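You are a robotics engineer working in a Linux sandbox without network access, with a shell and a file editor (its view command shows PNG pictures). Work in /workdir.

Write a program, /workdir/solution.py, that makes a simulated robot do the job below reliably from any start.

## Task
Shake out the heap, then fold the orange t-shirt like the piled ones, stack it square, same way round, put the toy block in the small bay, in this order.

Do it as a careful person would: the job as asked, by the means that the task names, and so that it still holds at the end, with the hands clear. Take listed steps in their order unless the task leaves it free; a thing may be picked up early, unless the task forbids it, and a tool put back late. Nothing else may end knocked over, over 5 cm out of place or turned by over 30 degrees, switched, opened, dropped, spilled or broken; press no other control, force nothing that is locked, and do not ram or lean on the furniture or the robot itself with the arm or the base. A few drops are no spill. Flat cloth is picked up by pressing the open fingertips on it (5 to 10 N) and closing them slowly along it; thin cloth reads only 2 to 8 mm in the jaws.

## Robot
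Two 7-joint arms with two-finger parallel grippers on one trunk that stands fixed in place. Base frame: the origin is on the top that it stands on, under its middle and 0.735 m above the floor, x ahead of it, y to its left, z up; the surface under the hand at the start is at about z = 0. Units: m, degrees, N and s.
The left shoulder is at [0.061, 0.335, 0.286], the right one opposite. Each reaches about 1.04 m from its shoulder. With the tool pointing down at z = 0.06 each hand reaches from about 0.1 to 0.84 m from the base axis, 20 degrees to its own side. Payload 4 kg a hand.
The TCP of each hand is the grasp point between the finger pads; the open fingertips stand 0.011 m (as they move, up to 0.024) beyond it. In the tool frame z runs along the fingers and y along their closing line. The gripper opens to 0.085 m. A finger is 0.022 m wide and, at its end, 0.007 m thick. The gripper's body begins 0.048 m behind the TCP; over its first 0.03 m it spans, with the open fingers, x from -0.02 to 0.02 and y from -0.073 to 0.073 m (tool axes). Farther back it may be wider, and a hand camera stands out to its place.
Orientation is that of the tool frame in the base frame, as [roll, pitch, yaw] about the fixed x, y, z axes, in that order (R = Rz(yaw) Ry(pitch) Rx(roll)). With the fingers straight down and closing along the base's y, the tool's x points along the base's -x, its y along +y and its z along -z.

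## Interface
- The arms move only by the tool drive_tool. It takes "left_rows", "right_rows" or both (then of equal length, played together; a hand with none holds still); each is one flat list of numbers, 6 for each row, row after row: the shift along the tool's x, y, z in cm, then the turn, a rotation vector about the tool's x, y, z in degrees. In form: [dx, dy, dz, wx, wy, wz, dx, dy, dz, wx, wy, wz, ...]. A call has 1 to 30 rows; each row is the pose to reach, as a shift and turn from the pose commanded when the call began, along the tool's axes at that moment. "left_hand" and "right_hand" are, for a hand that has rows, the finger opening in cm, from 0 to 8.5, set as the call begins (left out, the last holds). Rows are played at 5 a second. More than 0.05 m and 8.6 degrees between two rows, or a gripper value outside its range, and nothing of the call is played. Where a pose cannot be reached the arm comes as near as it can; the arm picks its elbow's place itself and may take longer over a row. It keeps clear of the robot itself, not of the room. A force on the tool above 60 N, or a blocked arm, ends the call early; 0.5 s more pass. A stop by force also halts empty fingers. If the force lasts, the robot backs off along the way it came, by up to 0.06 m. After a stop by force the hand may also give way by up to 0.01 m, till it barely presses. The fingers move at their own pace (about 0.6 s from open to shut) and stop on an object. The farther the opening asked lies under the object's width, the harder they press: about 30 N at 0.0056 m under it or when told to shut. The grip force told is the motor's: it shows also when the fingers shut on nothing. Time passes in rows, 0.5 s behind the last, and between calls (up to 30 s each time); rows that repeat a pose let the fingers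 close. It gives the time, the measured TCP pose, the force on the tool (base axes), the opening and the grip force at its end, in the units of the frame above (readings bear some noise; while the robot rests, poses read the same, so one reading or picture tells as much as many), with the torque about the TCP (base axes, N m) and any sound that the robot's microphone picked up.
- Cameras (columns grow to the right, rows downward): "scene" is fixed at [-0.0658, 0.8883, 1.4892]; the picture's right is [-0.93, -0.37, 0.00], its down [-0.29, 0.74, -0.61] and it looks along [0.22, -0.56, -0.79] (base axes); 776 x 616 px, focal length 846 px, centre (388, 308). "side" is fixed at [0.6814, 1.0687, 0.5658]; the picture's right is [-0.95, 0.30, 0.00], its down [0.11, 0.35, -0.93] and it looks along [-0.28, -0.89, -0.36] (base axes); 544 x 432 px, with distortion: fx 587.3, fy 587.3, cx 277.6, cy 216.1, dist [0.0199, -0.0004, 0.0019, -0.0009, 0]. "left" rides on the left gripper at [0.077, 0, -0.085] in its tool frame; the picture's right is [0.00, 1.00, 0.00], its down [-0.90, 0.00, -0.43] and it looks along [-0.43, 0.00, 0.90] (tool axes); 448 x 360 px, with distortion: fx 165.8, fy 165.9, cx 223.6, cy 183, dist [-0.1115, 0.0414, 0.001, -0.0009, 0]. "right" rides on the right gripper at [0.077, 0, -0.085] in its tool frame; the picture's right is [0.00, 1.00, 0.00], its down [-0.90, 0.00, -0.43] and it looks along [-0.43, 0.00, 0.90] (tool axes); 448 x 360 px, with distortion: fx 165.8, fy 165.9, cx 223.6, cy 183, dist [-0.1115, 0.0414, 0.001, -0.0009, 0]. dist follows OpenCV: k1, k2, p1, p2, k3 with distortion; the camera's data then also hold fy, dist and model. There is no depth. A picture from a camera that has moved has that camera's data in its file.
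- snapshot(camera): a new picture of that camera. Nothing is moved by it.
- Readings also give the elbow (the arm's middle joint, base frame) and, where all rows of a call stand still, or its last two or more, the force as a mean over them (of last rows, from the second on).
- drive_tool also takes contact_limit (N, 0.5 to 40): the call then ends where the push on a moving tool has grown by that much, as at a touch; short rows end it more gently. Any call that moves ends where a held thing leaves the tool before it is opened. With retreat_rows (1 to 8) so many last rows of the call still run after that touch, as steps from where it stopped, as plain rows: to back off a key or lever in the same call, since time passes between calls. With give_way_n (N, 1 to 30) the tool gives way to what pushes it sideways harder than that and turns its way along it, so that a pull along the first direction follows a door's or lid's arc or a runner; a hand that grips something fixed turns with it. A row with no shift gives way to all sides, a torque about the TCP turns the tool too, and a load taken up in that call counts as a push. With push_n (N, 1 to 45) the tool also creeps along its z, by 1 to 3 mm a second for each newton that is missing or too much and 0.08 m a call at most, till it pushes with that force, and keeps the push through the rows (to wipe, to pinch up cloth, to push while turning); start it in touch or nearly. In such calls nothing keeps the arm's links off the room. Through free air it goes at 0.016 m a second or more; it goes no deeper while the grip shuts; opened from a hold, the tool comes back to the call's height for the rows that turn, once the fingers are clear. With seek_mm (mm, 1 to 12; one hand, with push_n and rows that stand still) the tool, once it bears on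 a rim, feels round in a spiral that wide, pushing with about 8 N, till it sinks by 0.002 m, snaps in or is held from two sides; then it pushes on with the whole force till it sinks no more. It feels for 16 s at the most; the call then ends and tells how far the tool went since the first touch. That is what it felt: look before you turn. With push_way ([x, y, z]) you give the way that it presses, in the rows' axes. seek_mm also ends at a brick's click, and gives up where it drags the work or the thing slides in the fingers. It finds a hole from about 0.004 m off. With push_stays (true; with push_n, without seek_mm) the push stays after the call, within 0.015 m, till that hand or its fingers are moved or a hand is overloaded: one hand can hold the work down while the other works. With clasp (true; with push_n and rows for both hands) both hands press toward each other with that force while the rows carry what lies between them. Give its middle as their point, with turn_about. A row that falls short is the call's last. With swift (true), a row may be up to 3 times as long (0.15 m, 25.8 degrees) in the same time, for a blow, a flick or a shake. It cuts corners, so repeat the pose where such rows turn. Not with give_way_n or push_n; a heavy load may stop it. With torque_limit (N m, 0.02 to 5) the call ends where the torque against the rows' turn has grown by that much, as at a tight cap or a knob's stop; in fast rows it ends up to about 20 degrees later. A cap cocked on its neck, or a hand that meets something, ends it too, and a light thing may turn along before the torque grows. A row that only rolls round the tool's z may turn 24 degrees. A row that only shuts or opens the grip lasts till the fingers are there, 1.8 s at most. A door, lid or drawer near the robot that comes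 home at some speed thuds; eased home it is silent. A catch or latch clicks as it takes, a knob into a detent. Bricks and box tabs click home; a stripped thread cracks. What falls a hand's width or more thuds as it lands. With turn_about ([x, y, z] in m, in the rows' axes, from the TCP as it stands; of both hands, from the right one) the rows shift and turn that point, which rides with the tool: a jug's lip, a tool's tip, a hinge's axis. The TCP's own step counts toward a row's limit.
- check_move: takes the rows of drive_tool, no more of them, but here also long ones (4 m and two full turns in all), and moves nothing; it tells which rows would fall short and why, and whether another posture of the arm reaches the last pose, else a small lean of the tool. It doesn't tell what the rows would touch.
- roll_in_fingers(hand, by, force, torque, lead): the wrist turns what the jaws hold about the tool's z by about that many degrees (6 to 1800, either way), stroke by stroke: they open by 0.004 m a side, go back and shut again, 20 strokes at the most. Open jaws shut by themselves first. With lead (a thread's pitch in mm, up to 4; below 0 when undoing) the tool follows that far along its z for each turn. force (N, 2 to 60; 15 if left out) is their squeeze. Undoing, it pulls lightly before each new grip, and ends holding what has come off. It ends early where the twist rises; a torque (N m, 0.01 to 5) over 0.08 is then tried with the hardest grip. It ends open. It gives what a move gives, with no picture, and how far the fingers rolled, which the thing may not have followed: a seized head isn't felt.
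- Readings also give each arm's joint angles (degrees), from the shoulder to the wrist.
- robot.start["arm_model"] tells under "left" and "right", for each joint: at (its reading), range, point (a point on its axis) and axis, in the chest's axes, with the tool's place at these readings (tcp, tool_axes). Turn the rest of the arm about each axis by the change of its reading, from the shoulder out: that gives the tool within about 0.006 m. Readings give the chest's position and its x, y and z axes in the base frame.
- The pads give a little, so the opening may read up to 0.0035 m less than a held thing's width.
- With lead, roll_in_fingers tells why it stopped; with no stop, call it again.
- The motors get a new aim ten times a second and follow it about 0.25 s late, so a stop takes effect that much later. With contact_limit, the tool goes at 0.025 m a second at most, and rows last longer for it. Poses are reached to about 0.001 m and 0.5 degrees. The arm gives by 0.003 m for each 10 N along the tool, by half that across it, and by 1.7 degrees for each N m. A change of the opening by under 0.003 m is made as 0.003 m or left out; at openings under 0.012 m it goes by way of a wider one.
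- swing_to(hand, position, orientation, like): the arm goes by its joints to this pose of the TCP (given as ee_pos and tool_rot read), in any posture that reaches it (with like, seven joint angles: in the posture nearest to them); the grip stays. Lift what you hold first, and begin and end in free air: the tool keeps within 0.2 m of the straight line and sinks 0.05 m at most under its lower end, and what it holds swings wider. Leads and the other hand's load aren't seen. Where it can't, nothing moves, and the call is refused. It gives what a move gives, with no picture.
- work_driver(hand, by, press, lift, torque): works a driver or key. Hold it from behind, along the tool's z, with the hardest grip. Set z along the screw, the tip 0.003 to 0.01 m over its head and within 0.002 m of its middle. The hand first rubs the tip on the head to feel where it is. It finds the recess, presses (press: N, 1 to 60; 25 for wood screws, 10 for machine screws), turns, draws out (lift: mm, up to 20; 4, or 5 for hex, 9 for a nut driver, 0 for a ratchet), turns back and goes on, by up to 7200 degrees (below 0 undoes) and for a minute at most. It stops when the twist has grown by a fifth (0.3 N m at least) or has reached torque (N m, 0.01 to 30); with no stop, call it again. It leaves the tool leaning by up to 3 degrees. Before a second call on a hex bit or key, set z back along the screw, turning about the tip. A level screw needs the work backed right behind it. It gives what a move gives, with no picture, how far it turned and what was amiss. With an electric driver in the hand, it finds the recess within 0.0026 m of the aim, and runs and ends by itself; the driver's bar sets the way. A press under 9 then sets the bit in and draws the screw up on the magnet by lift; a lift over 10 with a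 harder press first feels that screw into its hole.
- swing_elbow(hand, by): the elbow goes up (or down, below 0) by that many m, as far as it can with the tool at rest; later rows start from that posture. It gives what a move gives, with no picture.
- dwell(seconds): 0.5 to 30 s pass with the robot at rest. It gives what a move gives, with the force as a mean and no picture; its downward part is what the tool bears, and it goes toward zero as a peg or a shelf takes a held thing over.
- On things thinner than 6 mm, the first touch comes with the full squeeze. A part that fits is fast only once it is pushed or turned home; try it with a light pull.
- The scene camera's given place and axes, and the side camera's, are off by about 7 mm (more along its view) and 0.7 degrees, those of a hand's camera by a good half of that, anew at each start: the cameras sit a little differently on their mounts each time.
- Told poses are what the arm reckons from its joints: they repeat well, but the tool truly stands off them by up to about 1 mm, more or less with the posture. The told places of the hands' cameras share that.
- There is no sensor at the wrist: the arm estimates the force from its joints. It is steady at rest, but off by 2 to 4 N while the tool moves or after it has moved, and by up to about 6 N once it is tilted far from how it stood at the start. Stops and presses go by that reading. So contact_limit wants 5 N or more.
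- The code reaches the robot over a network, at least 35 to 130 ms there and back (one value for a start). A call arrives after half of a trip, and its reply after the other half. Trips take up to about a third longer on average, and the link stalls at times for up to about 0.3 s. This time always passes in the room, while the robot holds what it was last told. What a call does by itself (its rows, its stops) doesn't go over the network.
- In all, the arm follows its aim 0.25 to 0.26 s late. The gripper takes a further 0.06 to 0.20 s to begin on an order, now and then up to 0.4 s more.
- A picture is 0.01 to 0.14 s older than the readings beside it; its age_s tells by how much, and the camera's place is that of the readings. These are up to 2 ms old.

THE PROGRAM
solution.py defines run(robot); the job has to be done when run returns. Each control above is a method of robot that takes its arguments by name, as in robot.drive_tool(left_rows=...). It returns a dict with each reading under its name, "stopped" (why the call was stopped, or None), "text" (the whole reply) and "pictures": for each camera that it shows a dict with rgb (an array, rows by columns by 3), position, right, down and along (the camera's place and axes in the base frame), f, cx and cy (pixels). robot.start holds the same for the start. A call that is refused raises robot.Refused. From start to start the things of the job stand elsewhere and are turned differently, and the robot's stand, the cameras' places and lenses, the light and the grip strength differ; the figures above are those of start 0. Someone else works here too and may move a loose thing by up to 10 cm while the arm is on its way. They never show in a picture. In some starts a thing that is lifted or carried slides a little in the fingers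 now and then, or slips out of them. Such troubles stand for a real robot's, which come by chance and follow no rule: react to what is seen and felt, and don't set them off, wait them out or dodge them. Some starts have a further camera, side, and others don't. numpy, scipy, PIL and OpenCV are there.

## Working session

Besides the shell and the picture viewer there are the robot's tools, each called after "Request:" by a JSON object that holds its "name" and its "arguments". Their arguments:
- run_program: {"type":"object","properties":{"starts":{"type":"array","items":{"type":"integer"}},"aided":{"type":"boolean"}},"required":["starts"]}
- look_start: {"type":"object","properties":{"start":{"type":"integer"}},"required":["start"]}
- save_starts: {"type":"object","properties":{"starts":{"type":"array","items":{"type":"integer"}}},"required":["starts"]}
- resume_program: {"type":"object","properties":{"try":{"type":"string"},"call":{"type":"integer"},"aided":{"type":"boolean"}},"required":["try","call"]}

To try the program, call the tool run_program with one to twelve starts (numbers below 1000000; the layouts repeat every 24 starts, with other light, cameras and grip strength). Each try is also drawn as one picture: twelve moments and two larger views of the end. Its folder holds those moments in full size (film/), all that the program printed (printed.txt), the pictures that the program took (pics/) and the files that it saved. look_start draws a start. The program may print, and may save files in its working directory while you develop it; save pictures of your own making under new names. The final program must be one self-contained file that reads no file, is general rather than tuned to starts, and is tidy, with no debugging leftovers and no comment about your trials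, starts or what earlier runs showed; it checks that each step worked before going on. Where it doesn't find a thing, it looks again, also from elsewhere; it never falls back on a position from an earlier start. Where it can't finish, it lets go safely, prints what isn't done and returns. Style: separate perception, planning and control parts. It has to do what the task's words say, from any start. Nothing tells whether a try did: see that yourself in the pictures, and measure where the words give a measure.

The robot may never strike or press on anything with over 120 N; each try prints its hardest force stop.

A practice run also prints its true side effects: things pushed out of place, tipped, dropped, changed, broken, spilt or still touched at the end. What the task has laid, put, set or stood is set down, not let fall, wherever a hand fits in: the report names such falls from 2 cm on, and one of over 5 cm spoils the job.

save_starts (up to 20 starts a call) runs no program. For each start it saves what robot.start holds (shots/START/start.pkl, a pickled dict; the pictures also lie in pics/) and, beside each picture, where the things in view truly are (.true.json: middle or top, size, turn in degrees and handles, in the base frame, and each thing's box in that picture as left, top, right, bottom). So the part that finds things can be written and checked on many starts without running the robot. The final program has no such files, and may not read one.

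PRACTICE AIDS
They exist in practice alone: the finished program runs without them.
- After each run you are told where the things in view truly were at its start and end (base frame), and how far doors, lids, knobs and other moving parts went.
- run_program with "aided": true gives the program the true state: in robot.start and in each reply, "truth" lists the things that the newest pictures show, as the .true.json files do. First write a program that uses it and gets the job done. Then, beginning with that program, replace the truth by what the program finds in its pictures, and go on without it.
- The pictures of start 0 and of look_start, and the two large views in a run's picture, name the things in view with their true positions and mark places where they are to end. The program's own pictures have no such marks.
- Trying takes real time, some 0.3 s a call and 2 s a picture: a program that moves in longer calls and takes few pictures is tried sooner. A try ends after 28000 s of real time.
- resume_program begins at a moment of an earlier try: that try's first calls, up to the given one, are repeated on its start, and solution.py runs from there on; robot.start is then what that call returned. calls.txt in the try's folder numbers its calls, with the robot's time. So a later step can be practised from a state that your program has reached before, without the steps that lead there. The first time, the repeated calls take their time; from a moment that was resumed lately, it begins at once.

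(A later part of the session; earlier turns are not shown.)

```bash
cd /workdir && ls && wc -l src/* && cat src/a_head.py src/b_see.py
```

```text
build.sh
exp
out
pics
runs
shots
solution.py
src
src_009
src_010
start0
tools
   67 src/a_head.py
  349 src/b_see.py
  408 src/c_plan.py
  161 src/d_ctl.py
  223 src/e_job.py
 1208 total
"""Shake out a t-shirt, fold it, stack it on the pile and put the toy block away.

Parts: geometry, perception (pictures -> places), planning (places -> hand paths),
control (paths -> robot calls) and the job itself. Units are m and degrees.
"""
import contextlib
import itertools
import math
from collections import namedtuple

import cv2
import numpy as np
from scipy.spatial.transform import Rotation

HANDS = ("left", "right")
SIDE = {"left": 1, "right": -1}


class Setback(Exception):
    """A step did not work."""


# ---------------------------------------------------------------- geometry

def unit(heading):
    return np.array([math.cos(math.radians(heading)), math.sin(math.radians(heading))])


def heading_of(vector):
    return math.degrees(math.atan2(vector[1], vector[0]))


def wrap(angle):
    return (angle + 180) % 360 - 180


class Frame:
    """A place on the table with a heading: 'ahead' runs along it, 'left' across it."""

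    def __init__(self, origin, heading):
        self.origin, self.heading = np.array(origin[:2], float), heading
        self.axes = np.array([unit(heading), unit(heading + 90)])

    def at(self, ahead, left=0.0):
        return self.origin + ahead * self.axes[0] + left * self.axes[1]

    def local(self, points):
        return (np.asarray(points)[..., :2] - self.origin) @ self.axes.T


class Box(Frame):
    """A rectangle about its middle, 'length' along the heading."""

    def __init__(self, origin, heading, length, width):
        super().__init__(origin, heading)
        self.length, self.width = length, width

    def corners(self):
        return np.array([self.at(a * self.length / 2, b * self.width / 2)
                         for a, b in ((1, 1), (1, -1), (-1, -1), (-1, 1))])

    def facing(self, heading):
        """The same rectangle, described from the side nearest to this heading."""
        quarters = round(wrap(heading - self.heading) / 90)
        size = (self.width, self.length) if quarters % 2 else (self.length, self.width)
        return Box(self.origin, wrap(self.heading + 90 * quarters), *size)


# -------------------------------------------------------------- perception

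# Colours as ranges of log(red/green) and log(green/blue), with the table top as white.
ORANGE = ((0.36, 1.4), (0.36, 1.4))
TEAL = ((-0.9, -0.36), (-0.06, 0.14))
TRAY_WOOD = ((0.04, 0.24), (0.13, 0.45))
BLOCK_WOOD = ((0.12, 1.5), (0.14, 0.6))
TABLE_GREY = ((-0.07, 0.07), (-0.08, 0.09))
PACKETS = (((0.6, 1.4), (-0.1, 0.25)), ((0.03, 0.27), (0.58, 1.3)),
           ((-0.8, -0.35), (0.2, 0.45)), ((-0.6, -0.25), (-0.5, -0.25)))
LETTER_RED = 0.29

PILE_TOP, TRAY_RIM, BLOCK_SIZE, PACKET_MIDDLE = 0.047, 0.018, 0.04, 0.03


class View:
    """One picture, balanced to the table's white, to be read at points of the base frame."""

    def __init__(self, picture, opening=None):
        self.camera, self.on_hand = picture, opening is not None
        self.position = np.array(picture["position"], float)
        image = cv2.GaussianBlur(picture["rgb"].astype(np.float32), (0, 0), 0.7) + 4
        self.clear = np.ones(image.shape[:2], np.float32)
        if opening is not None:
            row, column = np.indices(self.clear.shape)
            below = row - picture["cy"] - 5
            self.clear[(below > 0) & (abs(column - picture["cx"]) < 22 + 700 * opening + 1.25 * below)] = 0
        pixels = image[self.clear > 0][::7]
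        light = pixels.mean(1)
        pale = (np.ptp(pixels, axis=1) < 0.3 * pixels.max(1)) & (light > np.percentile(light, 45))
        self.image = image / np.median(pixels[pale] if pale.any() else pixels, axis=0)

    def project(self, points):
        camera, ray = self.camera, points - self.position
        depth = np.maximum(ray @ camera["along"], 1e-3)
        x, y = ray @ camera["right"] / depth, ray @ camera["down"] / depth
        k1, k2, p1, p2, k3 = camera.get("dist", np.zeros(5))
        r2 = np.minimum(x * x + y * y, 25)
        gain = 1 + r2 * (k1 + r2 * (k2 + r2 * k3))
        x, y = (x * gain + 2 * p1 * x * y + p2 * (r2 + 2 * x * x),
                y * gain + 2 * p2 * x * y + p1 * (r2 + 2 * y * y))
        return (np.clip(camera["cx"] + camera["f"] * x, -9, 9999).astype(np.float32),
                np.clip(camera["cy"] + camera.get("fy", camera["f"]) * y, -9, 9999).astype(np.float32))


class Grid:
    """Square cells over a box on the table; rows run ahead and columns to the left."""

    def __init__(self, box, cell):
        self.box, self.cell = box, cell
        ahead, left = np.meshgrid(np.arange(-box.length / 2, box.length / 2, cell),
                                  np.arange(-box.width / 2, box.width / 2, cell), indexing="ij")
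        self.points = box.origin + np.dstack([ahead, left]) @ box.axes

    def index(self, points):
        cells = (self.box.local(points) + (self.box.length / 2, self.box.width / 2)) / self.cell
        cells = np.clip(np.rint(cells).astype(int), 0, np.array(self.points.shape[:2]) - 1)
        return cells[..., 0], cells[..., 1]

    def disc(self, radius):
        size = 2 * round(radius / self.cell) + 1
        return cv2.getStructuringElement(cv2.MORPH_ELLIPSE, (size, size))

    def morph(self, mask, operation, radius):
        return cv2.morphologyEx(mask.astype(np.uint8), operation, self.disc(radius)) > 0

    def around(self, mask, width):
        return self.morph(mask, cv2.MORPH_DILATE, width) & ~self.morph(mask, cv2.MORPH_DILATE, 0.012)

    def blobs(self, mask, smallest, largest=10.0):
        """The connected parts of a mask with an area in this range, the largest first."""
        count, labels, stats, _ = cv2.connectedComponentsWithStats(mask.astype(np.uint8))
        areas = stats[:, cv2.CC_STAT_AREA] * self.cell ** 2
        return [labels == k for k in sorted(range(1, count), key=lambda k: -areas[k])
                if smallest <= areas[k] <= largest]

    def outline(self, mask):
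        contours, _ = cv2.findContours(mask.astype(np.uint8), cv2.RETR_EXTERNAL, cv2.CHAIN_APPROX_NONE)
        cells = max(contours, key=len)[:, 0]
        return self.points[cells[:, 1], cells[:, 0]]


class Plan:
    """What a view shows of a level plane, seen from straight above."""

    def __init__(self, view, grid, height):
        u, v = view.project(np.dstack([grid.points, np.full(grid.points.shape[:2], height)]))
        self.seen = cv2.remap(view.clear, u, v, cv2.INTER_LINEAR) > 0.99
        colour = np.log(cv2.remap(view.image, u, v, cv2.INTER_LINEAR, borderValue=(1, 1, 1)))
        self.red, self.yellow = colour[..., 0] - colour[..., 1], colour[..., 1] - colour[..., 2]
        self.light = np.exp(colour.max(2))

    def coloured(self, colour):
        (red_low, red_high), (yellow_low, yellow_high) = colour
        return ((self.red > red_low) & (self.red < red_high)
                & (self.yellow > yellow_low) & (self.yellow < yellow_high) & (self.light > 0.1))

    def bare(self):
        return self.coloured(TABLE_GREY) & (self.light > 0.42)


TABLE_GRID = Grid(Box((0.45, 0), 0, 1.2, 1.9), 0.004)


def agreed(plans, masks):
    """The cells that are set in every plan that sees them: tall things lose their smear."""
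    seen = np.any([plan.seen for plan in plans], axis=0)
    return seen & np.all([mask | ~plan.seen for plan, mask in zip(plans, masks)], axis=0)


def bounding_box(points):
    middle, size, angle = cv2.minAreaRect(points.astype(np.float32))
    return Box(middle, angle, *size)


def edge(points, frame, start, end):
    """The line (offset, slope) that bounds the points ahead of the frame, over a stretch across it."""
    ahead, left = frame.local(points).T
    stations = np.linspace(start, end, 13)
    near = [ahead[abs(left - station) < 0.004] for station in stations]
    if sum(len(part) > 0 for part in near) < 7:
        raise Setback("an edge is not in sight")
    across, reach = np.array([(station, part.max()) for station, part in zip(stations, near) if len(part)]).T
    first, second = np.triu_indices(len(across), 3)
    slope = np.median((reach[second] - reach[first]) / (across[second] - across[first]))
    return np.median(reach - slope * across), slope


def fitted_box(points, heading):
    """The rectangle through the middle stretches of an outline's four sides."""
    box = bounding_box(points).facing(heading)
    for _ in range(2):
        spans = (0.36 * box.width, 0.36 * box.length) * 2
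        sides = [edge(points, Frame(box.origin, box.heading + 90 * k), -span, span) for k, span in enumerate(spans)]
        (front, left, back, right), slopes = np.array(sides).T
        turn = math.degrees(math.atan(np.average(slopes, weights=np.square(spans))))
        box = Box(box.at((front - back) / 2, (left - right) / 2), box.heading - turn, front + back, left + right)
    return box


def find_back_wall(views):
    """The row of packets along the back wall, as a frame that faces the wall."""
    spots = []
    for view in views:
        plan = Plan(view, TABLE_GRID, PACKET_MIDDLE)
        for colour in PACKETS:
            mask = TABLE_GRID.morph(plan.coloured(colour) & (plan.light > 0.3), cv2.MORPH_OPEN, 0.008)
            spots += [TABLE_GRID.points[blob].mean(0) for blob in TABLE_GRID.blobs(mask, 0.0009, 0.009)]
    spots = np.array([spot for spot in spots if spot[0] > 0.25])
    best = spots[:0]
    for one, other in itertools.combinations(spots, 2):
        if np.linalg.norm(one - other) > 0.15:
            row = spots[abs(Frame(one, heading_of(other - one)).local(spots)[:, 1]) < 0.02]
            best = max(best, row, key=len)
    if len(best) < 3:
        return None
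    normal = np.linalg.svd(best - best.mean(0))[2][1]
    return Frame(best.mean(0), heading_of(normal * np.sign(normal @ best.mean(0))))


def spot(views, colour, ground):
    """Roughly where cloth of this colour lies on that ground, even if it is partly hidden."""
    spots = []
    for view in views:
        plan = Plan(view, TABLE_GRID, 0.04)
        for blob in TABLE_GRID.blobs(TABLE_GRID.morph(plan.coloured(colour) & plan.seen, cv2.MORPH_OPEN, 0.008), 0.004):
            share = plan.coloured(ground)[TABLE_GRID.around(blob, 0.06) & plan.seen].mean()
            if share > 0.2:
                spots.append((share * blob.sum(), TABLE_GRID.points[blob].mean(0)))
    return max(spots, key=lambda item: item[0])[1] if spots else None


def find_cloth(views, grid, height):
    """The cells that the orange shirt covers."""
    plans = [Plan(view, grid, height) for view in views]
    mask = grid.morph(agreed(plans, [plan.coloured(ORANGE) for plan in plans]), cv2.MORPH_CLOSE, 0.004)
    blobs = grid.blobs(mask, 0.012)
    return blobs[0] if blobs else None


def collar_strength(view, box, height):
    """How much seam shows in the middle of the box's front end."""
    grid = Grid(Box(box.at(box.length / 2 - 0.045), box.heading, 0.05, 0.09), 0.002)
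    light = np.log(Plan(view, grid, height).light)
    return np.abs(cv2.GaussianBlur(light, (0, 0), 1) - cv2.GaussianBlur(light, (0, 0), 4)).mean()


def find_pile(view):
    """The top shirt of the pile, heading for its collar, if the view shows all of it."""
    plan = Plan(view, TABLE_GRID, PILE_TOP)
    for blob in TABLE_GRID.blobs(plan.coloured(TEAL) & plan.seen, 0.02, 0.07):
        rim = TABLE_GRID.morph(blob, cv2.MORPH_DILATE, 0.036) & ~blob
        if plan.seen[rim].all() and plan.coloured(TRAY_WOOD)[rim].mean() > 0.2:
            grid = Grid(Box(TABLE_GRID.points[blob].mean(0), 0, 0.4, 0.4), 0.002)
            points = grid.outline(grid.blobs(Plan(view, grid, PILE_TOP - 0.008).coloured(TEAL), 0)[0])
            rough = bounding_box(points)
            pile = fitted_box(points, rough.heading + (0 if rough.length > rough.width else 90))
            return max(pile, pile.facing(pile.heading + 180), key=lambda box: collar_strength(view, box, PILE_TOP))
    return None


def find_tray(view, pile):
    """The tray that the pile lies in, heading for its small bay."""
    grid = Grid(Box(pile.origin, pile.heading, 0.56, 0.4), 0.002)
    plan = Plan(view, grid, TRAY_RIM)
    mask = grid.morph(plan.coloured(TRAY_WOOD) | plan.coloured(TEAL) | plan.coloured(ORANGE), cv2.MORPH_CLOSE, 0.012)
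    blobs = grid.blobs(grid.morph(mask, cv2.MORPH_OPEN, 0.01), 0.05)
    if not blobs:
        raise Setback("the tray is not in sight")
    tray = fitted_box(grid.outline(blobs[0]), pile.heading)
    return tray.facing(heading_of(tray.origin - pile.origin))


def find_block(views, wall):
    """The toy block on the bare table, from the view that looks down on it most steeply."""
    found = []
    for view in views:
        plan = Plan(view, TABLE_GRID, BLOCK_SIZE)
        mask = TABLE_GRID.morph(plan.coloured(BLOCK_WOOD) & plan.seen, cv2.MORPH_OPEN, 0.008)
        for blob in TABLE_GRID.blobs(mask, 0.0009, 0.005):
            middle = TABLE_GRID.points[blob].mean(0)
            lettered = np.percentile(plan.red[blob], 90) > LETTER_RED
            alone = plan.bare()[TABLE_GRID.around(blob, 0.03)].mean() > 0.55
            if lettered and alone and wall.local(middle)[0] < -0.08:
                offset = view.position[:2] - middle
                found.append((np.linalg.norm(offset) / view.position[2], view, middle))
    if not found:
        return None
    _, view, middle = min(found, key=lambda item: item[0])
    grid = Grid(Box(middle, 0, 0.14, 0.14), 0.001)
    top, foot = (Plan(view, grid, height) for height in (BLOCK_SIZE, 0.004))
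    mask = grid.morph(top.coloured(BLOCK_WOOD) & (foot.coloured(BLOCK_WOOD) | ~foot.seen), cv2.MORPH_CLOSE, 0.003)
    blobs = grid.blobs(grid.morph(mask, cv2.MORPH_OPEN, 0.003), 0.0005)
    return bounding_box(grid.outline(blobs[0])) if blobs else None


def block_is_in(view, bay):
    grid = Grid(Box(bay.origin, bay.heading, 0.044, 0.21), 0.002)
    plan = Plan(view, grid, BLOCK_SIZE)
    return ((plan.red > LETTER_RED) & plan.seen).sum() * grid.cell ** 2 > 0.00025


def free_room(views, cloth, solids):
    """For each cell of the table, how far it is to the nearest thing that is not the shirt."""
    plans = [Plan(view, TABLE_GRID, 0.0) for view in views]
    taken = agreed(plans, [~plan.bare() & ~plan.coloured(ORANGE) for plan in plans])
    taken &= ~TABLE_GRID.morph(cloth, cv2.MORPH_DILATE, 0.03)
    taken = TABLE_GRID.morph(taken, cv2.MORPH_OPEN, 0.008)
    for box in solids:
        taken |= (abs(box.local(TABLE_GRID.points)) < (box.length / 2, box.width / 2)).all(2)
    return cv2.distanceTransform((~taken).astype(np.uint8), cv2.DIST_L2, 5) * TABLE_GRID.cell


def cloth_outline(views, near, height):
    grid = Grid(Box(near, 0, 0.84, 0.84), 0.002)
    mask = find_cloth(views, grid, height)
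    if mask is None:
        raise Setback("the shirt is not in sight")
    return grid.outline(mask)


def tip_of(outline, near, heading):
    """The point of an outline, near a place, that sticks out farthest along a heading."""
    points = outline[np.linalg.norm(outline - near, axis=1) < 0.03]
    if not len(points):
        raise Setback("a sleeve is not where it was")
    reach = points @ unit(heading)
    return points[reach > reach.max() - 0.003].mean(0)


def find_sleeves(views, near, heading):
    """The two corners that stick out of the heap farthest from each other, each seen from its own side."""
    hull = cv2.convexHull(cloth_outline(views.values(), near, 0.005).astype(np.float32))[:, 0]
    spans = np.linalg.norm(hull[:, None] - hull, axis=2)
    left = max(np.unravel_index(spans.argmax(), spans.shape), key=lambda k: hull[k] @ unit(heading + 90))
    far = hull[spans[left] > spans.max() - 0.015]
    across = heading_of(hull[left] - far.mean(0))
    corners = {"left": (hull[left], across), "right": (far[(far @ unit(across + 90)).argmax()], across + 153)}
    return {hand: tip_of(cloth_outline([views[hand]], near, 0.003), *corners[hand]) for hand in HANDS}


def flap_edge(view, crease, left):
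    """Where the shoulder seam of a flap that lies folded over a crease shows as a dark line, if it does."""
    grid = Grid(Box(crease.at(0.09, left), crease.heading, 0.2, 0.07), 0.001)
    light = np.log(Plan(view, grid, 0.005).light)
    dark = np.clip(cv2.GaussianBlur(light, (0, 0), 6) - cv2.GaussianBlur(light, (0, 0), 1.2), -0.06, 0.06)
    depth, slope, across = np.meshgrid(np.arange(0.055, 0.13, 0.001), np.arange(0.15, 0.75, 0.05),
                                       np.linspace(-0.03, 0.03, 31), indexing="ij")
    lines = crease.origin + np.stack([depth - slope * across * np.sign(left), left + across], -1) @ crease.axes
    darkness = dark[grid.index(lines)].mean(2).max(1)
    return crease.at(depth[darkness.argmax(), 0, 0], left) if darkness.max() > 0.03 else None


class Shape:
    """An outline, measured in a frame."""

    def __init__(self, outline, frame):
        self.frame, self.local = frame, frame.local(outline)

    def reach(self, axis, sign, station):
        near = self.local[abs(self.local[:, 1 - axis] - station) < 0.006, axis] * sign
        if not len(near):
            raise Setback("the shirt is out of shape")
        return sign * near.max()

    def back(self, left):
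        """Where the outline's back end is, at a place across it."""
        return self.reach(0, -1, left)

    def side(self, sign, ahead):
        """Where the outline's left (+1) or right (-1) side is, at a place along it."""
        return self.reach(1, sign, ahead)

    def cuff(self, sign):
        """The outer end of a sleeve."""
        upper = self.local[self.local[:, 0] < -0.2]
        reach = upper[:, 1] * sign
        return np.array([upper[reach > reach.max() - 0.015, 0].mean(), sign * reach.max()])

    def neck(self):
        """How far to the left the notch of the collar lies."""
        body = self.local[abs(self.local[:, 1]) < 0.12]
        hull = cv2.convexHull(body.astype(np.float32))
        top = body[(body[:, 0] < body[:, 0].min() + 0.05) & (abs(body[:, 1]) < 0.075)]
        depth = np.array([cv2.pointPolygonTest(hull, point.tolist(), True) for point in top])
        if not len(top) or depth.max() < 0.006:
            return 0.0
        return np.average(top[:, 1], weights=np.maximum(depth - 0.4 * depth.max(), 0))


class Spread(Shape):
    """A shirt that lies spread out. Its frame stands mid-hem and heads from the collar to the hem."""

    def __init__(self, outline, heading):
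        reach = Frame((0, 0), heading).local(outline)
        lower = reach[reach[:, 0] > reach[:, 0].max() - 0.15, 1]
        frame = Frame(Frame((0, 0), heading).at(reach[:, 0].max(), (lower.min() + lower.max()) / 2), heading)
        for _ in range(3):
            hem, hem_slope = edge(outline, frame, -0.11, 0.11)
            left, left_slope = edge(outline, Frame(frame.origin, frame.heading + 90), 0.04, 0.16)
            right, right_slope = edge(outline, Frame(frame.origin, frame.heading - 90), -0.16, -0.04)
            left, right = left + 0.1 * left_slope, right - 0.1 * right_slope
            turn = math.degrees(math.atan((2 * hem_slope + left_slope + right_slope) / 4))
            frame = Frame(frame.at(hem, (left - right) / 2), frame.heading - turn)
        super().__init__(outline, frame)
        self.width = left + right
        self.length, slope = edge(outline, Frame(frame.origin, frame.heading + 180), -0.11, 0.11)
        self.top = Frame(frame.at(-self.length), frame.heading - math.degrees(math.atan(slope)))
```

```bash
cd /workdir && cat src/c_plan.py
```

```text
# ---------------------------------------------------------------- planning

# A pose is (x, y, z, heading, lean x, lean y): the lowest point of the shut fingertips, the side
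# that the hand's camera is on, and how far the fingers point off the vertical in x and y.
SHOULDER = {"left": np.array([0.061, 0.335, 0.286]), "right": np.array([0.061, -0.335, 0.286])}
UPPER_ARM, FOREARM, WRIST_TO_TIP, TCP_TO_TIP = 0.4208, 0.3143, 0.3335, 0.024
HAND_BALLS = np.array([(0, 0, -0.03, 0.018), (0, 0, -0.105, 0.05), (0, 0, -0.165, 0.045), (0, 0, -0.225, 0.045),
                       (0, 0, -0.28, 0.047), (0.085, 0, -0.122, 0.028), (0.06, 0, -0.185, 0.04),
                       (0, 0, -WRIST_TO_TIP, 0.058)])
RADII = np.r_[HAND_BALLS[:, 3], 0.045, 0.045, 0.045, 0.06, 0.047, 0.047, 0.047, 0.047]
STAND_BALLS = np.array([(0, 0, 0.03, 0.06), (0, 0.04, 0.08, 0.05), (0, -0.04, 0.08, 0.05)]
                       + [(0, 0, z, 0.035) for z in np.arange(0.15, 0.8, 0.07)]
                       + [(0.061, y, z, 0.05) for y in (0.335, -0.335) for z in (0.05, 0.13, 0.21, 0.29)])
SHELF_DEPTH, SHELF_UNDERSIDE, BLOCK_GRIP, BAY_FLOOR, BAY_INSET = 0.185, 0.42, 0.016, 0.005, 0.041
LOOKOUTS = ((0.4, 0.05), (0.33, 0.3), (0.36, -0.18), (0.25, 0.12))
LEANS = np.array(list(itertools.product(range(-60, 61, 10), repeat=2)), float)
LEANS = LEANS[np.linalg.norm(LEANS, axis=1) <= 66]

Way = namedtuple("Way", "place z heading lean firm", defaults=((0, 0), (0, 0)))
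Way.__doc__ = "A pose to pass, the lean it would like, and how firm that wish is across and along the closing line."
Beat = namedtuple("Beat", "ways grip pace", defaults=(None, 0.045))
Beat.__doc__ = "A way for each hand, the finger opening set as it begins, and the length of a row."
SWIFT, FEEL, PRESS = 0.14, 0.008, -0.002
LEVEL, RIGID = (0, 40), (200, 200)


def tool_axes(poses):
    flat = poses.reshape(-1, 6)
    yaw = np.radians(flat[:, 3])
    upright = np.zeros((len(flat), 3, 3))
    upright[:, 0, 0], upright[:, 1, 0] = np.cos(yaw), np.sin(yaw)
    upright[:, 0, 1], upright[:, 1, 1], upright[:, 2, 2] = np.sin(yaw), -np.cos(yaw), -1
    lean = Rotation.from_rotvec(np.c_[flat[:, 5], -flat[:, 4], np.zeros(len(flat))], degrees=True)
    return (lean.as_matrix() @ upright).reshape(poses.shape[:-1] + (3, 3))


def fingertip(poses, axes):
    lift = 0.011 * abs(axes[..., 2, 0]) + 0.004 * abs(axes[..., 2, 1])
    return poses[..., :3] + lift[..., None] * (0, 0, 1)


def normalised(vectors):
    return vectors / np.maximum(np.linalg.norm(vectors, axis=-1, keepdims=True), 1e-9)


def gaps(balls, radii, others, other_radii):
    """The least distance between two sets of balls."""
    squares = ((balls ** 2).sum(-1)[..., :, None] + (others ** 2).sum(-1)[..., None, :]
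               - 2 * balls @ np.swapaxes(others, -1, -2))
    return (np.sqrt(np.maximum(squares, 0)) - (radii[:, None] + other_radii)).min((-1, -2))


def penalty(shortfall):
    return (np.maximum(shortfall, 0) / 0.005) ** 2


class Room:
    """What the arms keep clear of: the back wall with its shelf, the side wall, the stand and loose things."""

    def __init__(self, wall, reached):
        self.wall, self.things = wall, {}
        self.side_wall = wall.local(SHOULDER["right"])[1] - 0.09
        self.widen(reached, 0.1)

    def widen(self, points, spare):
        """The side wall is at least this far beyond things that stand in the room."""
        self.side_wall = min(self.side_wall, self.wall.local(points)[..., 1].min() - spare)

    def note(self, name, box, height):
        """Fill a thing of this height with balls."""
        counts = [max(1, round(size / 0.06)) for size in (box.length, box.width)]
        self.things[name] = [(*box.at((i + 0.5) / counts[0] * box.length - box.length / 2,
                                      (k + 0.5) / counts[1] * box.width - box.width / 2), height - 0.028, 0.035)
                             for i in range(counts[0]) for k in range(counts[1])]

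    def posture(self, hand, poses):
        """The balls that fill the arm in these poses, elbow up, and how hard each pose is to take."""
        axes = tool_axes(poses)
        grip = fingertip(poses, axes)[..., None, :] + HAND_BALLS[:, :3] @ np.swapaxes(axes, -1, -2)
        shoulder, wrist = SHOULDER[hand], grip[..., -1, :]
        span = np.linalg.norm(wrist - shoulder, axis=-1)
        toward = normalised(wrist - shoulder)
        held = np.clip(span, 0.243, UPPER_ARM + FOREARM - 1e-3)[..., None]
        along = (UPPER_ARM ** 2 - FOREARM ** 2 + held ** 2) / (2 * held)
        across = normalised(np.cross((0, 0, 1), toward))
        elbow = shoulder + along * toward + np.sqrt(UPPER_ARM ** 2 - along ** 2) * np.cross(toward, across)
        links = [wrist + (elbow - wrist) * t for t in (0.25, 0.5, 0.75, 1)]
        links += [elbow + (shoulder - elbow) * t for t in (0.2, 0.4, 0.6, 0.8)]
        balls = np.concatenate([grip, np.stack(links, -2)], -2).astype(np.float32)

        forearm = normalised(wrist - elbow)
        bend = np.degrees(np.arccos(np.clip((forearm * axes[..., 2]).sum(-1), -1, 1)))
        hinge = np.cross(forearm, axes[..., 2])
        hinge = hinge * np.sign((hinge * across).sum(-1))[..., None] + 0.1 * across
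        roll = np.degrees(np.arctan2(abs((hinge * axes[..., 0]).sum(-1)), -(hinge * axes[..., 1]).sum(-1)))
        bearing = np.degrees(np.arctan2(toward[..., 1], toward[..., 0]))
        overhead = ((elbow - shoulder) * np.cross(across, (0, 0, 1))).sum(-1)
        strain = (penalty(span - 0.712) + penalty(0.275 - span) + penalty((bend - 108) / 500)
                  + penalty((roll - 155) / 700) + penalty((abs(poses[..., 3] - bearing) - 155) / 1500)
                  + penalty((0.05 - overhead) / 15))

        ahead, left = np.moveaxis(self.wall.local(balls), -1, 0)
        height = balls[..., 2]
        shelf = np.hypot(np.maximum(-SHELF_DEPTH - ahead, 0), np.maximum(SHELF_UNDERSIDE - height, 0))
        strain += 2 * penalty((0.015 + RADII - shelf).max(-1)) + penalty((ahead + RADII + 0.035).max(-1))
        strain += 2 * penalty((self.side_wall + RADII - left).max(-1))
        strain += penalty((0.015 + RADII - height)[..., 1:].max(-1))
        fixed = np.vstack([STAND_BALLS, *self.things.values()]).astype(np.float32)
        count = len(HAND_BALLS)
        return balls, strain + penalty(0.012 - gaps(balls[..., :count, :], RADII[:count], fixed[:, :3], fixed[:, 3]))


def cheapest_chain(costs, leans):
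    """One lean for each way, so that their costs and the changes between them add up to the least."""
    total, back = costs[0], []
    for before, after, cost in zip(leans, leans[1:], costs[1:]):
        change = (before ** 2).sum(1)[:, None] + (after ** 2).sum(1) - 2 * before @ after.T
        steps = total[:, None] + change / 22 ** 2
        back.append(steps.argmin(0))
        total = steps.min(0) + cost
    chain = [total.argmin()]
    for choice in reversed(back):
        chain.append(choice[chain[-1]])
    return np.array(chain[::-1]), total.min()


def choose_leans(room, ways, start=None):
    """Poses for both hands' lists of ways, with their cost and the worst strain on the way."""
    poses, balls, strain, wish = {}, {}, {}, {}
    for hand in HANDS:
        wanted = np.array([(*way.place, way.z, way.heading, *way.lean) for way in ways[hand]])
        poses[hand] = np.repeat(wanted[:, None], len(LEANS), 1)
        poses[hand][..., 4:] += LEANS @ np.array([Frame((0, 0), way.heading).axes for way in ways[hand]])
        balls[hand], strain[hand] = room.posture(hand, poses[hand])
        wish[hand] = (LEANS ** 2).sum(1) / 35 ** 2 + np.array([way.firm for way in ways[hand]]) @ (LEANS.T / 10) ** 2
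        if start:
            wish[hand][0] += ((poses[hand][0, :, 4:] - start[hand][4:]) ** 2).sum(1) / 22 ** 2
    every, radii, results = np.arange(len(ways["left"])), RADII.astype(np.float32), []
    for first, second in (HANDS, HANDS[::-1]):
        chain = {first: cheapest_chain(strain[first] + wish[first], poses[first][..., 4:])[0]}
        own = {}
        for hand, other in ((second, first), (first, second), (second, first)):
            near = penalty(0.02 - gaps(balls[hand], radii, balls[other][every, chain[other]][:, None], radii))
            chain[hand], total = cheapest_chain(strain[hand] + wish[hand] + near, poses[hand][..., 4:])
            meeting = near[every, chain[hand]]
            own[hand] = total - meeting.sum()
        worst = (meeting + sum(strain[hand][every, chain[hand]] for hand in HANDS)).max()
        results.append((sum(own.values()) + meeting.sum(), worst,
                        {hand: poses[hand][every, chain[hand]] for hand in HANDS}))
        if meeting.sum() == 0:
            break
    return min(results, key=lambda result: result[0])


def subdivided(beats, start):
    """The beats, cut so short that the arms are clear between them if they are clear at each."""
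    last = {hand: Way(pose[:2], pose[2], pose[3], pose[4:]) for hand, pose in start.items()}
    for beat in beats:
        ways = {**last, **beat.ways}
        ends = {hand: [np.r_[way.place, way.z, way.heading, way.lean] for way in (last[hand], ways[hand])]
                for hand in HANDS}
        length = max(max(np.linalg.norm((b - a)[:3]) / 0.09, abs(b - a)[3] / 40) for a, b in ends.values())
        count = 1 if beat.pace == SWIFT else max(1, math.ceil(length))
        for k in range(1, count):
            between = {hand: a + (b - a) * k / count for hand, (a, b) in ends.items()}
            yield Beat({hand: Way(p[:2], p[2], p[3], p[4:], min(last[hand].firm, ways[hand].firm))
                        for hand, p in between.items()}, beat.grip if k == 1 else None, beat.pace)
        yield Beat(ways, beat.grip if count == 1 else None, beat.pace)
        last = ways


def plan_motion(room, choices, start):
    """Of several lists of beats, the easiest one, with a pose in the place of each way."""
    results = []
    for rank, beats in enumerate(choices):
        beats = list(subdivided(beats, start))
        cost, worst, poses = choose_leans(room, {hand: [beat.ways[hand] for beat in beats] for hand in HANDS}, start)
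        motion = [beat._replace(ways={hand: poses[hand][k] for hand in HANDS}) for k, beat in enumerate(beats)]
        results.append((cost + 2 * rank, worst, motion))
    return min(results, key=lambda result: result[0])[1:]


def both(make, grip=None, pace=0.045):
    """A beat whose ways differ only by the side, +1 for the left hand and -1 for the right."""
    return Beat({hand: make(SIDE[hand]) for hand in HANDS}, grip, pace)


def pinch(ways, opening, hover=0.07):
    """Come down on the cloth with open fingers and shut them."""
    def above(rise):
        return {hand: way._replace(z=way.z + rise, firm=LEVEL if rise < 0.02 else (0, 0)) for hand, way in ways.items()}
    return [Beat(above(hover), opening), Beat(above(0.025)), Beat(above(0.007)), Beat(above(0)), Beat(above(0), 0)]


def overview(middle, heading):
    """Both cameras over a place, each on its own side."""
    return [[both(lambda s: Way(frame.at(0, s * 0.115), height, frame.heading + 90 * s, -8 * s * frame.axes[1]), 0.02)]
            for height in (0.33, 0.28) for frame in (Frame(middle, heading), Frame(middle, 0.4 * heading))]


def camera_over(hand, place, heading, height):
    """One camera straight above a place, with its hand to one side or the other."""
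    return [[Beat({hand: Way(place - 0.077 * unit(turn), height, turn, firm=(3, 0))}, 0.02)]
            for turn in (heading + 90 * SIDE[hand], heading - 90 * SIDE[hand])]


def shake_out(corners, laid):
    """Take the heap by its sleeves, stretch and shake it, and draw it out on the table, chest down."""
    across = heading_of(corners["left"] - corners["right"]) + 2
    outward = unit(across - 47)
    ways = {"left": Way(Frame(corners["left"], across).at(-0.008, -0.015), PRESS, across - 41, -15 * outward),
            "right": Way(Frame(corners["right"], across).at(0.007, -0.022), PRESS, across - 114, 20 * unit(across - 114))}
    beside = {hand: way._replace(place=way.place + 0.03 * SIDE[hand] * outward) for hand, way in ways.items()}
    beats = [Beat({hand: way._replace(z=0.14) for hand, way in beside.items()}),
             Beat({hand: way._replace(z=0.065) for hand, way in beside.items()})]
    beats += pinch(ways, 0.038, hover=0.045)
    beats.append(Beat({hand: way._replace(z=0.05) for hand, way in ways.items()}))
    return beats + hang_and_lay(laid)


def hang_and_lay(laid):
    frame = Frame(laid.at(-0.125, 0.03), laid.heading + 4)

    def held(ahead, z, lean, half=0.225, grip=None, pace=0.045):
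        return both(lambda s: Way(frame.at(ahead, s * half), z, frame.heading + (70 if s > 0 else -90),
                                  lean * frame.axes[0]), grip, pace)
    shake = [(-0.03, 0.43), (-0.1, 0.35), (-0.03, 0.43), (-0.08, 0.36), (0.0, 0.35),
             (0.06, 0.335), (0.11, 0.32), (0.14, 0.305), (0.14, 0.305)]
    return ([held(0.0, 0.18, 15, half=0.17), held(-0.07, 0.38, 15)]
            + [held(ahead, z, 20, pace=SWIFT) for ahead, z in shake]
            + [held(-0.12, 0.036, 5), held(-0.16, 0.011, 0), held(-0.16, 0.012, 0, grip=0.04), held(-0.16, 0.013, 0),
               held(-0.16, 0.010, 0, half=0.265), held(-0.16, 0.07, 0, half=0.265)])


def arc(start, end, z_start, z_end, rise, count=6):
    """Places and heights on a half ellipse."""
    turns = np.linspace(0, math.pi, count + 1)[1:]
    return [(start + (end - start) * (1 - math.cos(turn)) / 2,
             z_start + (z_end - z_start) * turn / math.pi + rise * math.sin(turn)) for turn in turns]


def turn_over(grips, ends, headings, press, land, rise, stroke, tilt=0, end_lean=15, opening=0.035):
    """Pinch an edge with both hands, swing it over to the ends, and stroke it flat while letting go."""
    onward = normalised(sum(ends[hand] - grips[hand] for hand in HANDS))
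    beats = pinch({hand: Way(grips[hand], press, headings[hand], tilt * onward) for hand in HANDS}, opening)
    paths = {hand: arc(grips[hand], ends[hand], press + 0.006, land, rise[hand]) for hand in HANDS}
    for k, lean in enumerate(np.linspace(tilt + 5, -end_lean, 6)):
        beats.append(Beat({hand: Way(*paths[hand][k], headings[hand], lean * onward) for hand in HANDS}))
    for k, (length, lift) in enumerate(stroke):
        beats.append(Beat({hand: Way(ends[hand] + length * onward, land + lift, headings[hand], -end_lean * onward,
                                     (0, 0.5 if lift < 0.02 else 0)) for hand in HANDS}, 0.02 if k == 0 else None, 0.03))
    return beats


SHOULDER_LENGTH, BODY_WIDTH, FOLD_WIDTH, SHOULDER_GRIP, DRAWN = 0.405, 0.315, 0.165, 0.11, 0.045
TUNE = dict(flap_press=0.006, flap_tilt=0, creases={1: (0.085, 0.087), -1: (0.082, 0.068)}, side_slack=0.016, half_over=0.006,
            carry_land=0.010, carry_lean=15, carry_stroke=((0, 0), (0.002, 0), (0.02, 0.012), (0.03, 0.05)))


def crosswise(heading):
    """The hands' headings with which their fingers close along a heading."""
    return [{"left": heading + left, "right": heading + right} for left, right in ((90, -90), (-90, -90), (90, 90))]


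def open_collar(shirt, seams):
    """Turn back the shoulders, which lie folded over onto the shirt's back, and draw the shirt smooth."""
    grips = {hand: seams[hand] - 0.006 * shirt.axes[0] for hand in HANDS}
    ends = {hand: shirt.at(-0.378 - DRAWN, SHOULDER_GRIP * SIDE[hand]) for hand in HANDS}
    rise = {hand: 0.3 * np.linalg.norm(ends[hand] - grips[hand]) for hand in HANDS}
    stroke = ((0, 0), (0.002, 0), (0.026, 0.004), (0.036, 0.05))
    return [turn_over(grips, ends, headings, TUNE["flap_press"], 0.005, rise, stroke, TUNE["flap_tilt"], 10, 0.04)
            for headings in crosswise(shirt.heading)]


def fold_side(shirt, sign, hem, cuff, neck):
    """Fold one side with its sleeve over the back; either hand may take the hem."""
    at_hem, at_neck = TUNE["creases"][sign]
    start, end = shirt.at(0, hem + sign * (at_hem - BODY_WIDTH / 2)), shirt.at(-0.33, neck + sign * at_neck)
    crease = Frame(start, heading_of(start - end))
    corners = crease.local([shirt.at(-0.022, hem), shirt.at(*cuff)])
    grips = [crease.at(ahead, left - sign * 0.004) for ahead, left in corners]
    ends = [crease.at(ahead, sign * min(TUNE["side_slack"] - sign * left, sign * left)) for ahead, left in corners]
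    stroke = ((0, 0), (0.002, 0), (0.03, 0.012), (0.04, 0.05))
    return [turn_over(dict(zip(order, grips)), dict(zip(order, ends)), dict(zip(order, shirt.heading + np.array([0, turn]))),
                      PRESS, 0.007, dict(zip(order, 0.62 * abs(corners[:, 1]))), stroke, end_lean=20)
            for order in (HANDS, HANDS[::-1]) for turn in (0, -25, 25)]


def fold_in_half(strip, shoulders):
    """Bring the shoulders of the strip over onto its hem."""
    grips = {hand: strip.at(ahead + 0.009, left) for hand, (ahead, left) in shoulders.items()}
    ends = {hand: strip.at(strip.length / 2 + TUNE["half_over"] - 0.016, left) for hand, (_, left) in shoulders.items()}
    stroke = ((0, 0), (0.002, 0), (0.025, 0.004), (0.04, 0.05))
    return [turn_over(grips, ends, headings, PRESS + 0.001, 0.014, dict.fromkeys(HANDS, 0.14), stroke, tilt=7)
            for headings in crosswise(strip.heading)]


def stack(packet, corners, pile, base):
    """Take the folded shirt by its fold, carry it hanging and draw it out on the pile."""
    hang, land = packet.length - 0.005, PILE_TOP + TUNE["carry_land"]
    goal = Frame(pile.at(0.002, 0.004), pile.heading)

    def beats(headings):
        def held(frame, ahead, z, lean, grip=None, pace=0.04, firm=(0, 0)):
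            return Beat({hand: Way(frame.at(corners[hand][0] + 0.008 + ahead, corners[hand][1]), z,
                                   headings[hand] + wrap(frame.heading - packet.heading), lean * frame.axes[0], firm)
                         for hand in HANDS}, grip, pace)
        plan = pinch(held(packet, 0, base + 0.003, 12).ways, 0.04)
        plan += [held(packet, 0.01, base + 0.04, 8), held(packet, 0.3 * hang, base + 0.55 * hang, 5),
                 held(packet, 0.7 * hang, base + hang, 0), held(packet, 0.7 * hang, PILE_TOP + hang + 0.04, 0),
                 held(goal, hang + 0.02, PILE_TOP + hang + 0.04, -10), held(goal, hang + 0.03, PILE_TOP + hang - 0.01, -10)]
        plan += [held(goal, ahead * hang, land + up * hang, TUNE["carry_lean"] * (1 - up), pace=0.03, firm=(0, 0.5 * (up < 0.2)))
                 for ahead, up in ((0.9, 0.8), (0.6, 0.62), (0.35, 0.38), (0.14, 0.16), (0.04, 0.04))]
        return plan + [held(goal, 0.012 - length, land + lift, TUNE["carry_lean"], 0.025 if k == 0 else None, 0.03,
                            (0, 1 if lift < 0.02 else 0)) for k, (length, lift) in enumerate(TUNE["carry_stroke"])]
    return [beats(headings) for headings in crosswise(packet.heading)]


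def bearing(hand, place):
    return heading_of(place - SHOULDER[hand][:2])


def block_hold(room, hand, places):
    """The cost, lean and headings of the easiest hold on the block that suits all these places."""
    holds = []
    for lean in (0, -12, 12, -24, 24, -36, 36):
        cost, headings = (lean / 20) ** 2, []
        for place in places:
            turns = wrap(place.heading - bearing(hand, place.origin) + np.arange(0, 360, 90))
            poses = np.array([[(*place.origin, z, heading, *lean * unit(heading)) for z in (BLOCK_GRIP, 0.08)]
                              for heading in turns + bearing(hand, place.origin)])
            costs = room.posture(hand, poses)[1].sum(1) + (turns / 120) ** 2
            cost += costs.min()
            headings.append(poses[costs.argmin(), 0, 3])
        holds.append((cost, lean, headings))
    return min(holds)


def move_block(hand, block, route, floor, lean, headings):
    """Stand over the block, pick it up, carry it low along a route and set it down on a floor at its end."""
    def held(place, z, heading, grip=None, pace=0.04, firm=RIGID):
        return Beat({hand: Way(place, BLOCK_GRIP + z, heading, lean * unit(heading), firm)}, grip, pace)

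    def short_of_block(distance):
        return block.origin - distance * math.sin(math.radians(lean)) * unit(first), distance * math.cos(math.radians(lean))
    first, last = headings
    return ([held(*short_of_block(0.125), first, 0.075), held(*short_of_block(0.05), first),
             held(block.origin, 0, first, pace=FEEL), held(block.origin, 0, first, 0), held(block.origin, 0.025, first),
             held(block.origin, 0.04, first, firm=(0, 0))]
            + [held(place, 0.04, last, firm=(0, 0)) for place in route]
            + [held(route[-1], 0.035, last), held(route[-1], floor - 0.002, last, pace=FEEL),
               held(route[-1], floor, last, 0.054), held(route[-1], floor + 0.001, last), held(route[-1], 0.07, last)])


def with_other_aside(room, hand, choices):
    """The same motions of one hand, after the other has gone to one of the places where it can wait."""
    other = HANDS[hand == "left"]
    across = max(room.wall.local(SHOULDER[other])[1] + 0.2 * SIDE[other], room.side_wall + 0.08)
    return [[Beat({other: Way(room.wall.at(ahead, across), 0.26, room.wall.heading)})] + beats
            for ahead in (-0.42, -0.3) for beats in choices]


def key_cost(room, choices):
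    """The cost of the easiest of these motions, judged by a few of its beats."""
    costs = []
    for beats in choices:
        keys = [beat for k, beat in enumerate(beats[:0:-1]) if beat.grip is not None or k % 2 == 0][::-1]
        costs.append(choose_leans(room, {hand: [beat.ways[hand] for beat in keys] for hand in HANDS})[0])
    return min(costs)


def choose_work_place(room, clearance):
    """Where to lay the shirt: on bare table, and where the two arms get through every fold with ease."""
    rim = np.array([(ahead, s * left) for s in (1, -1) for ahead, left in (
        (0.02, 0), (0.02, 0.08), (0.02, 0.16), (-0.07, 0.18), (-0.14, 0.16), (-0.21, 0.2), (-0.3, 0.25),
        (-0.355, 0.255), (-0.42, 0.16), (-0.465, 0.115), (-0.475, 0.06), (-0.46, 0))] + [(-0.3, 0.3), (-0.265, -0.26)])
    tracks = np.array([(ahead, left) for ahead in np.arange(-0.4, 0, 0.04) for left in (-0.12, -0.04, 0.04, 0.12)])

    def crowding(laid):
        spare = clearance[TABLE_GRID.index(laid.origin + np.vstack([rim, tracks]) @ laid.axes)]
        return (np.maximum(0.04 - spare, 0) ** 2).sum() / 0.006 ** 2 + 100 * (spare == 0).sum()

    def effort(laid):
        shirt = Frame(laid.at(-DRAWN), laid.heading)
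        strip = Box(shirt.at(-0.2), shirt.heading, 0.4, FOLD_WIDTH)
        packet = Box(shirt.at(-0.09), shirt.heading, 0.2, FOLD_WIDTH)
        steps = [[hang_and_lay(laid)], open_collar(laid, {hand: laid.at(-0.195, 0.02 + SHOULDER_GRIP * SIDE[hand]) for hand in HANDS}),
                 fold_in_half(strip, {hand: (-0.2, 0.06 * SIDE[hand]) for hand in HANDS}),
                 [beats[:8] for beats in stack(packet, {hand: (-0.1, 0.064 * SIDE[hand]) for hand in HANDS}, packet, 0)]]
        steps += [fold_side(shirt, sign, sign * BODY_WIDTH / 2, (-0.31, sign * 0.235), 0)[::3] for sign in (1, -1)]
        return crowding(laid) + sum(key_cost(room, choices) for choices in steps)

    def shirt_at(place):
        return Frame(Frame(place[:2], place[2]).at(0.21), place[2])
    places = np.array(list(itertools.product(np.arange(0.28, 0.57, 0.02), np.arange(-0.2, 0.45, 0.02), range(-30, 61, 6))))
    crowded = np.array([crowding(shirt_at(place)) for place in places])
    tried = []
    for k in np.argsort(crowded + np.abs(places - (0.44, 0, 20)) @ (10, 3, 0.02)):
        if len(tried) == 30:
            break
        if all(np.linalg.norm((places[k] - place) / (0.05, 0.06, 14)) > 1 for _, place in tried):
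            tried.append((effort(shirt_at(places[k])), places[k]))
    cost, place = min(tried, key=lambda item: item[0])
    for step in np.vstack([np.diag((0.02, 0.025, 6)), -np.diag((0.02, 0.025, 6))] * 2):
        cost, place = min((cost, place), (effort(shirt_at(place + step)), place + step), key=lambda item: item[0])
    return shirt_at(place)
```

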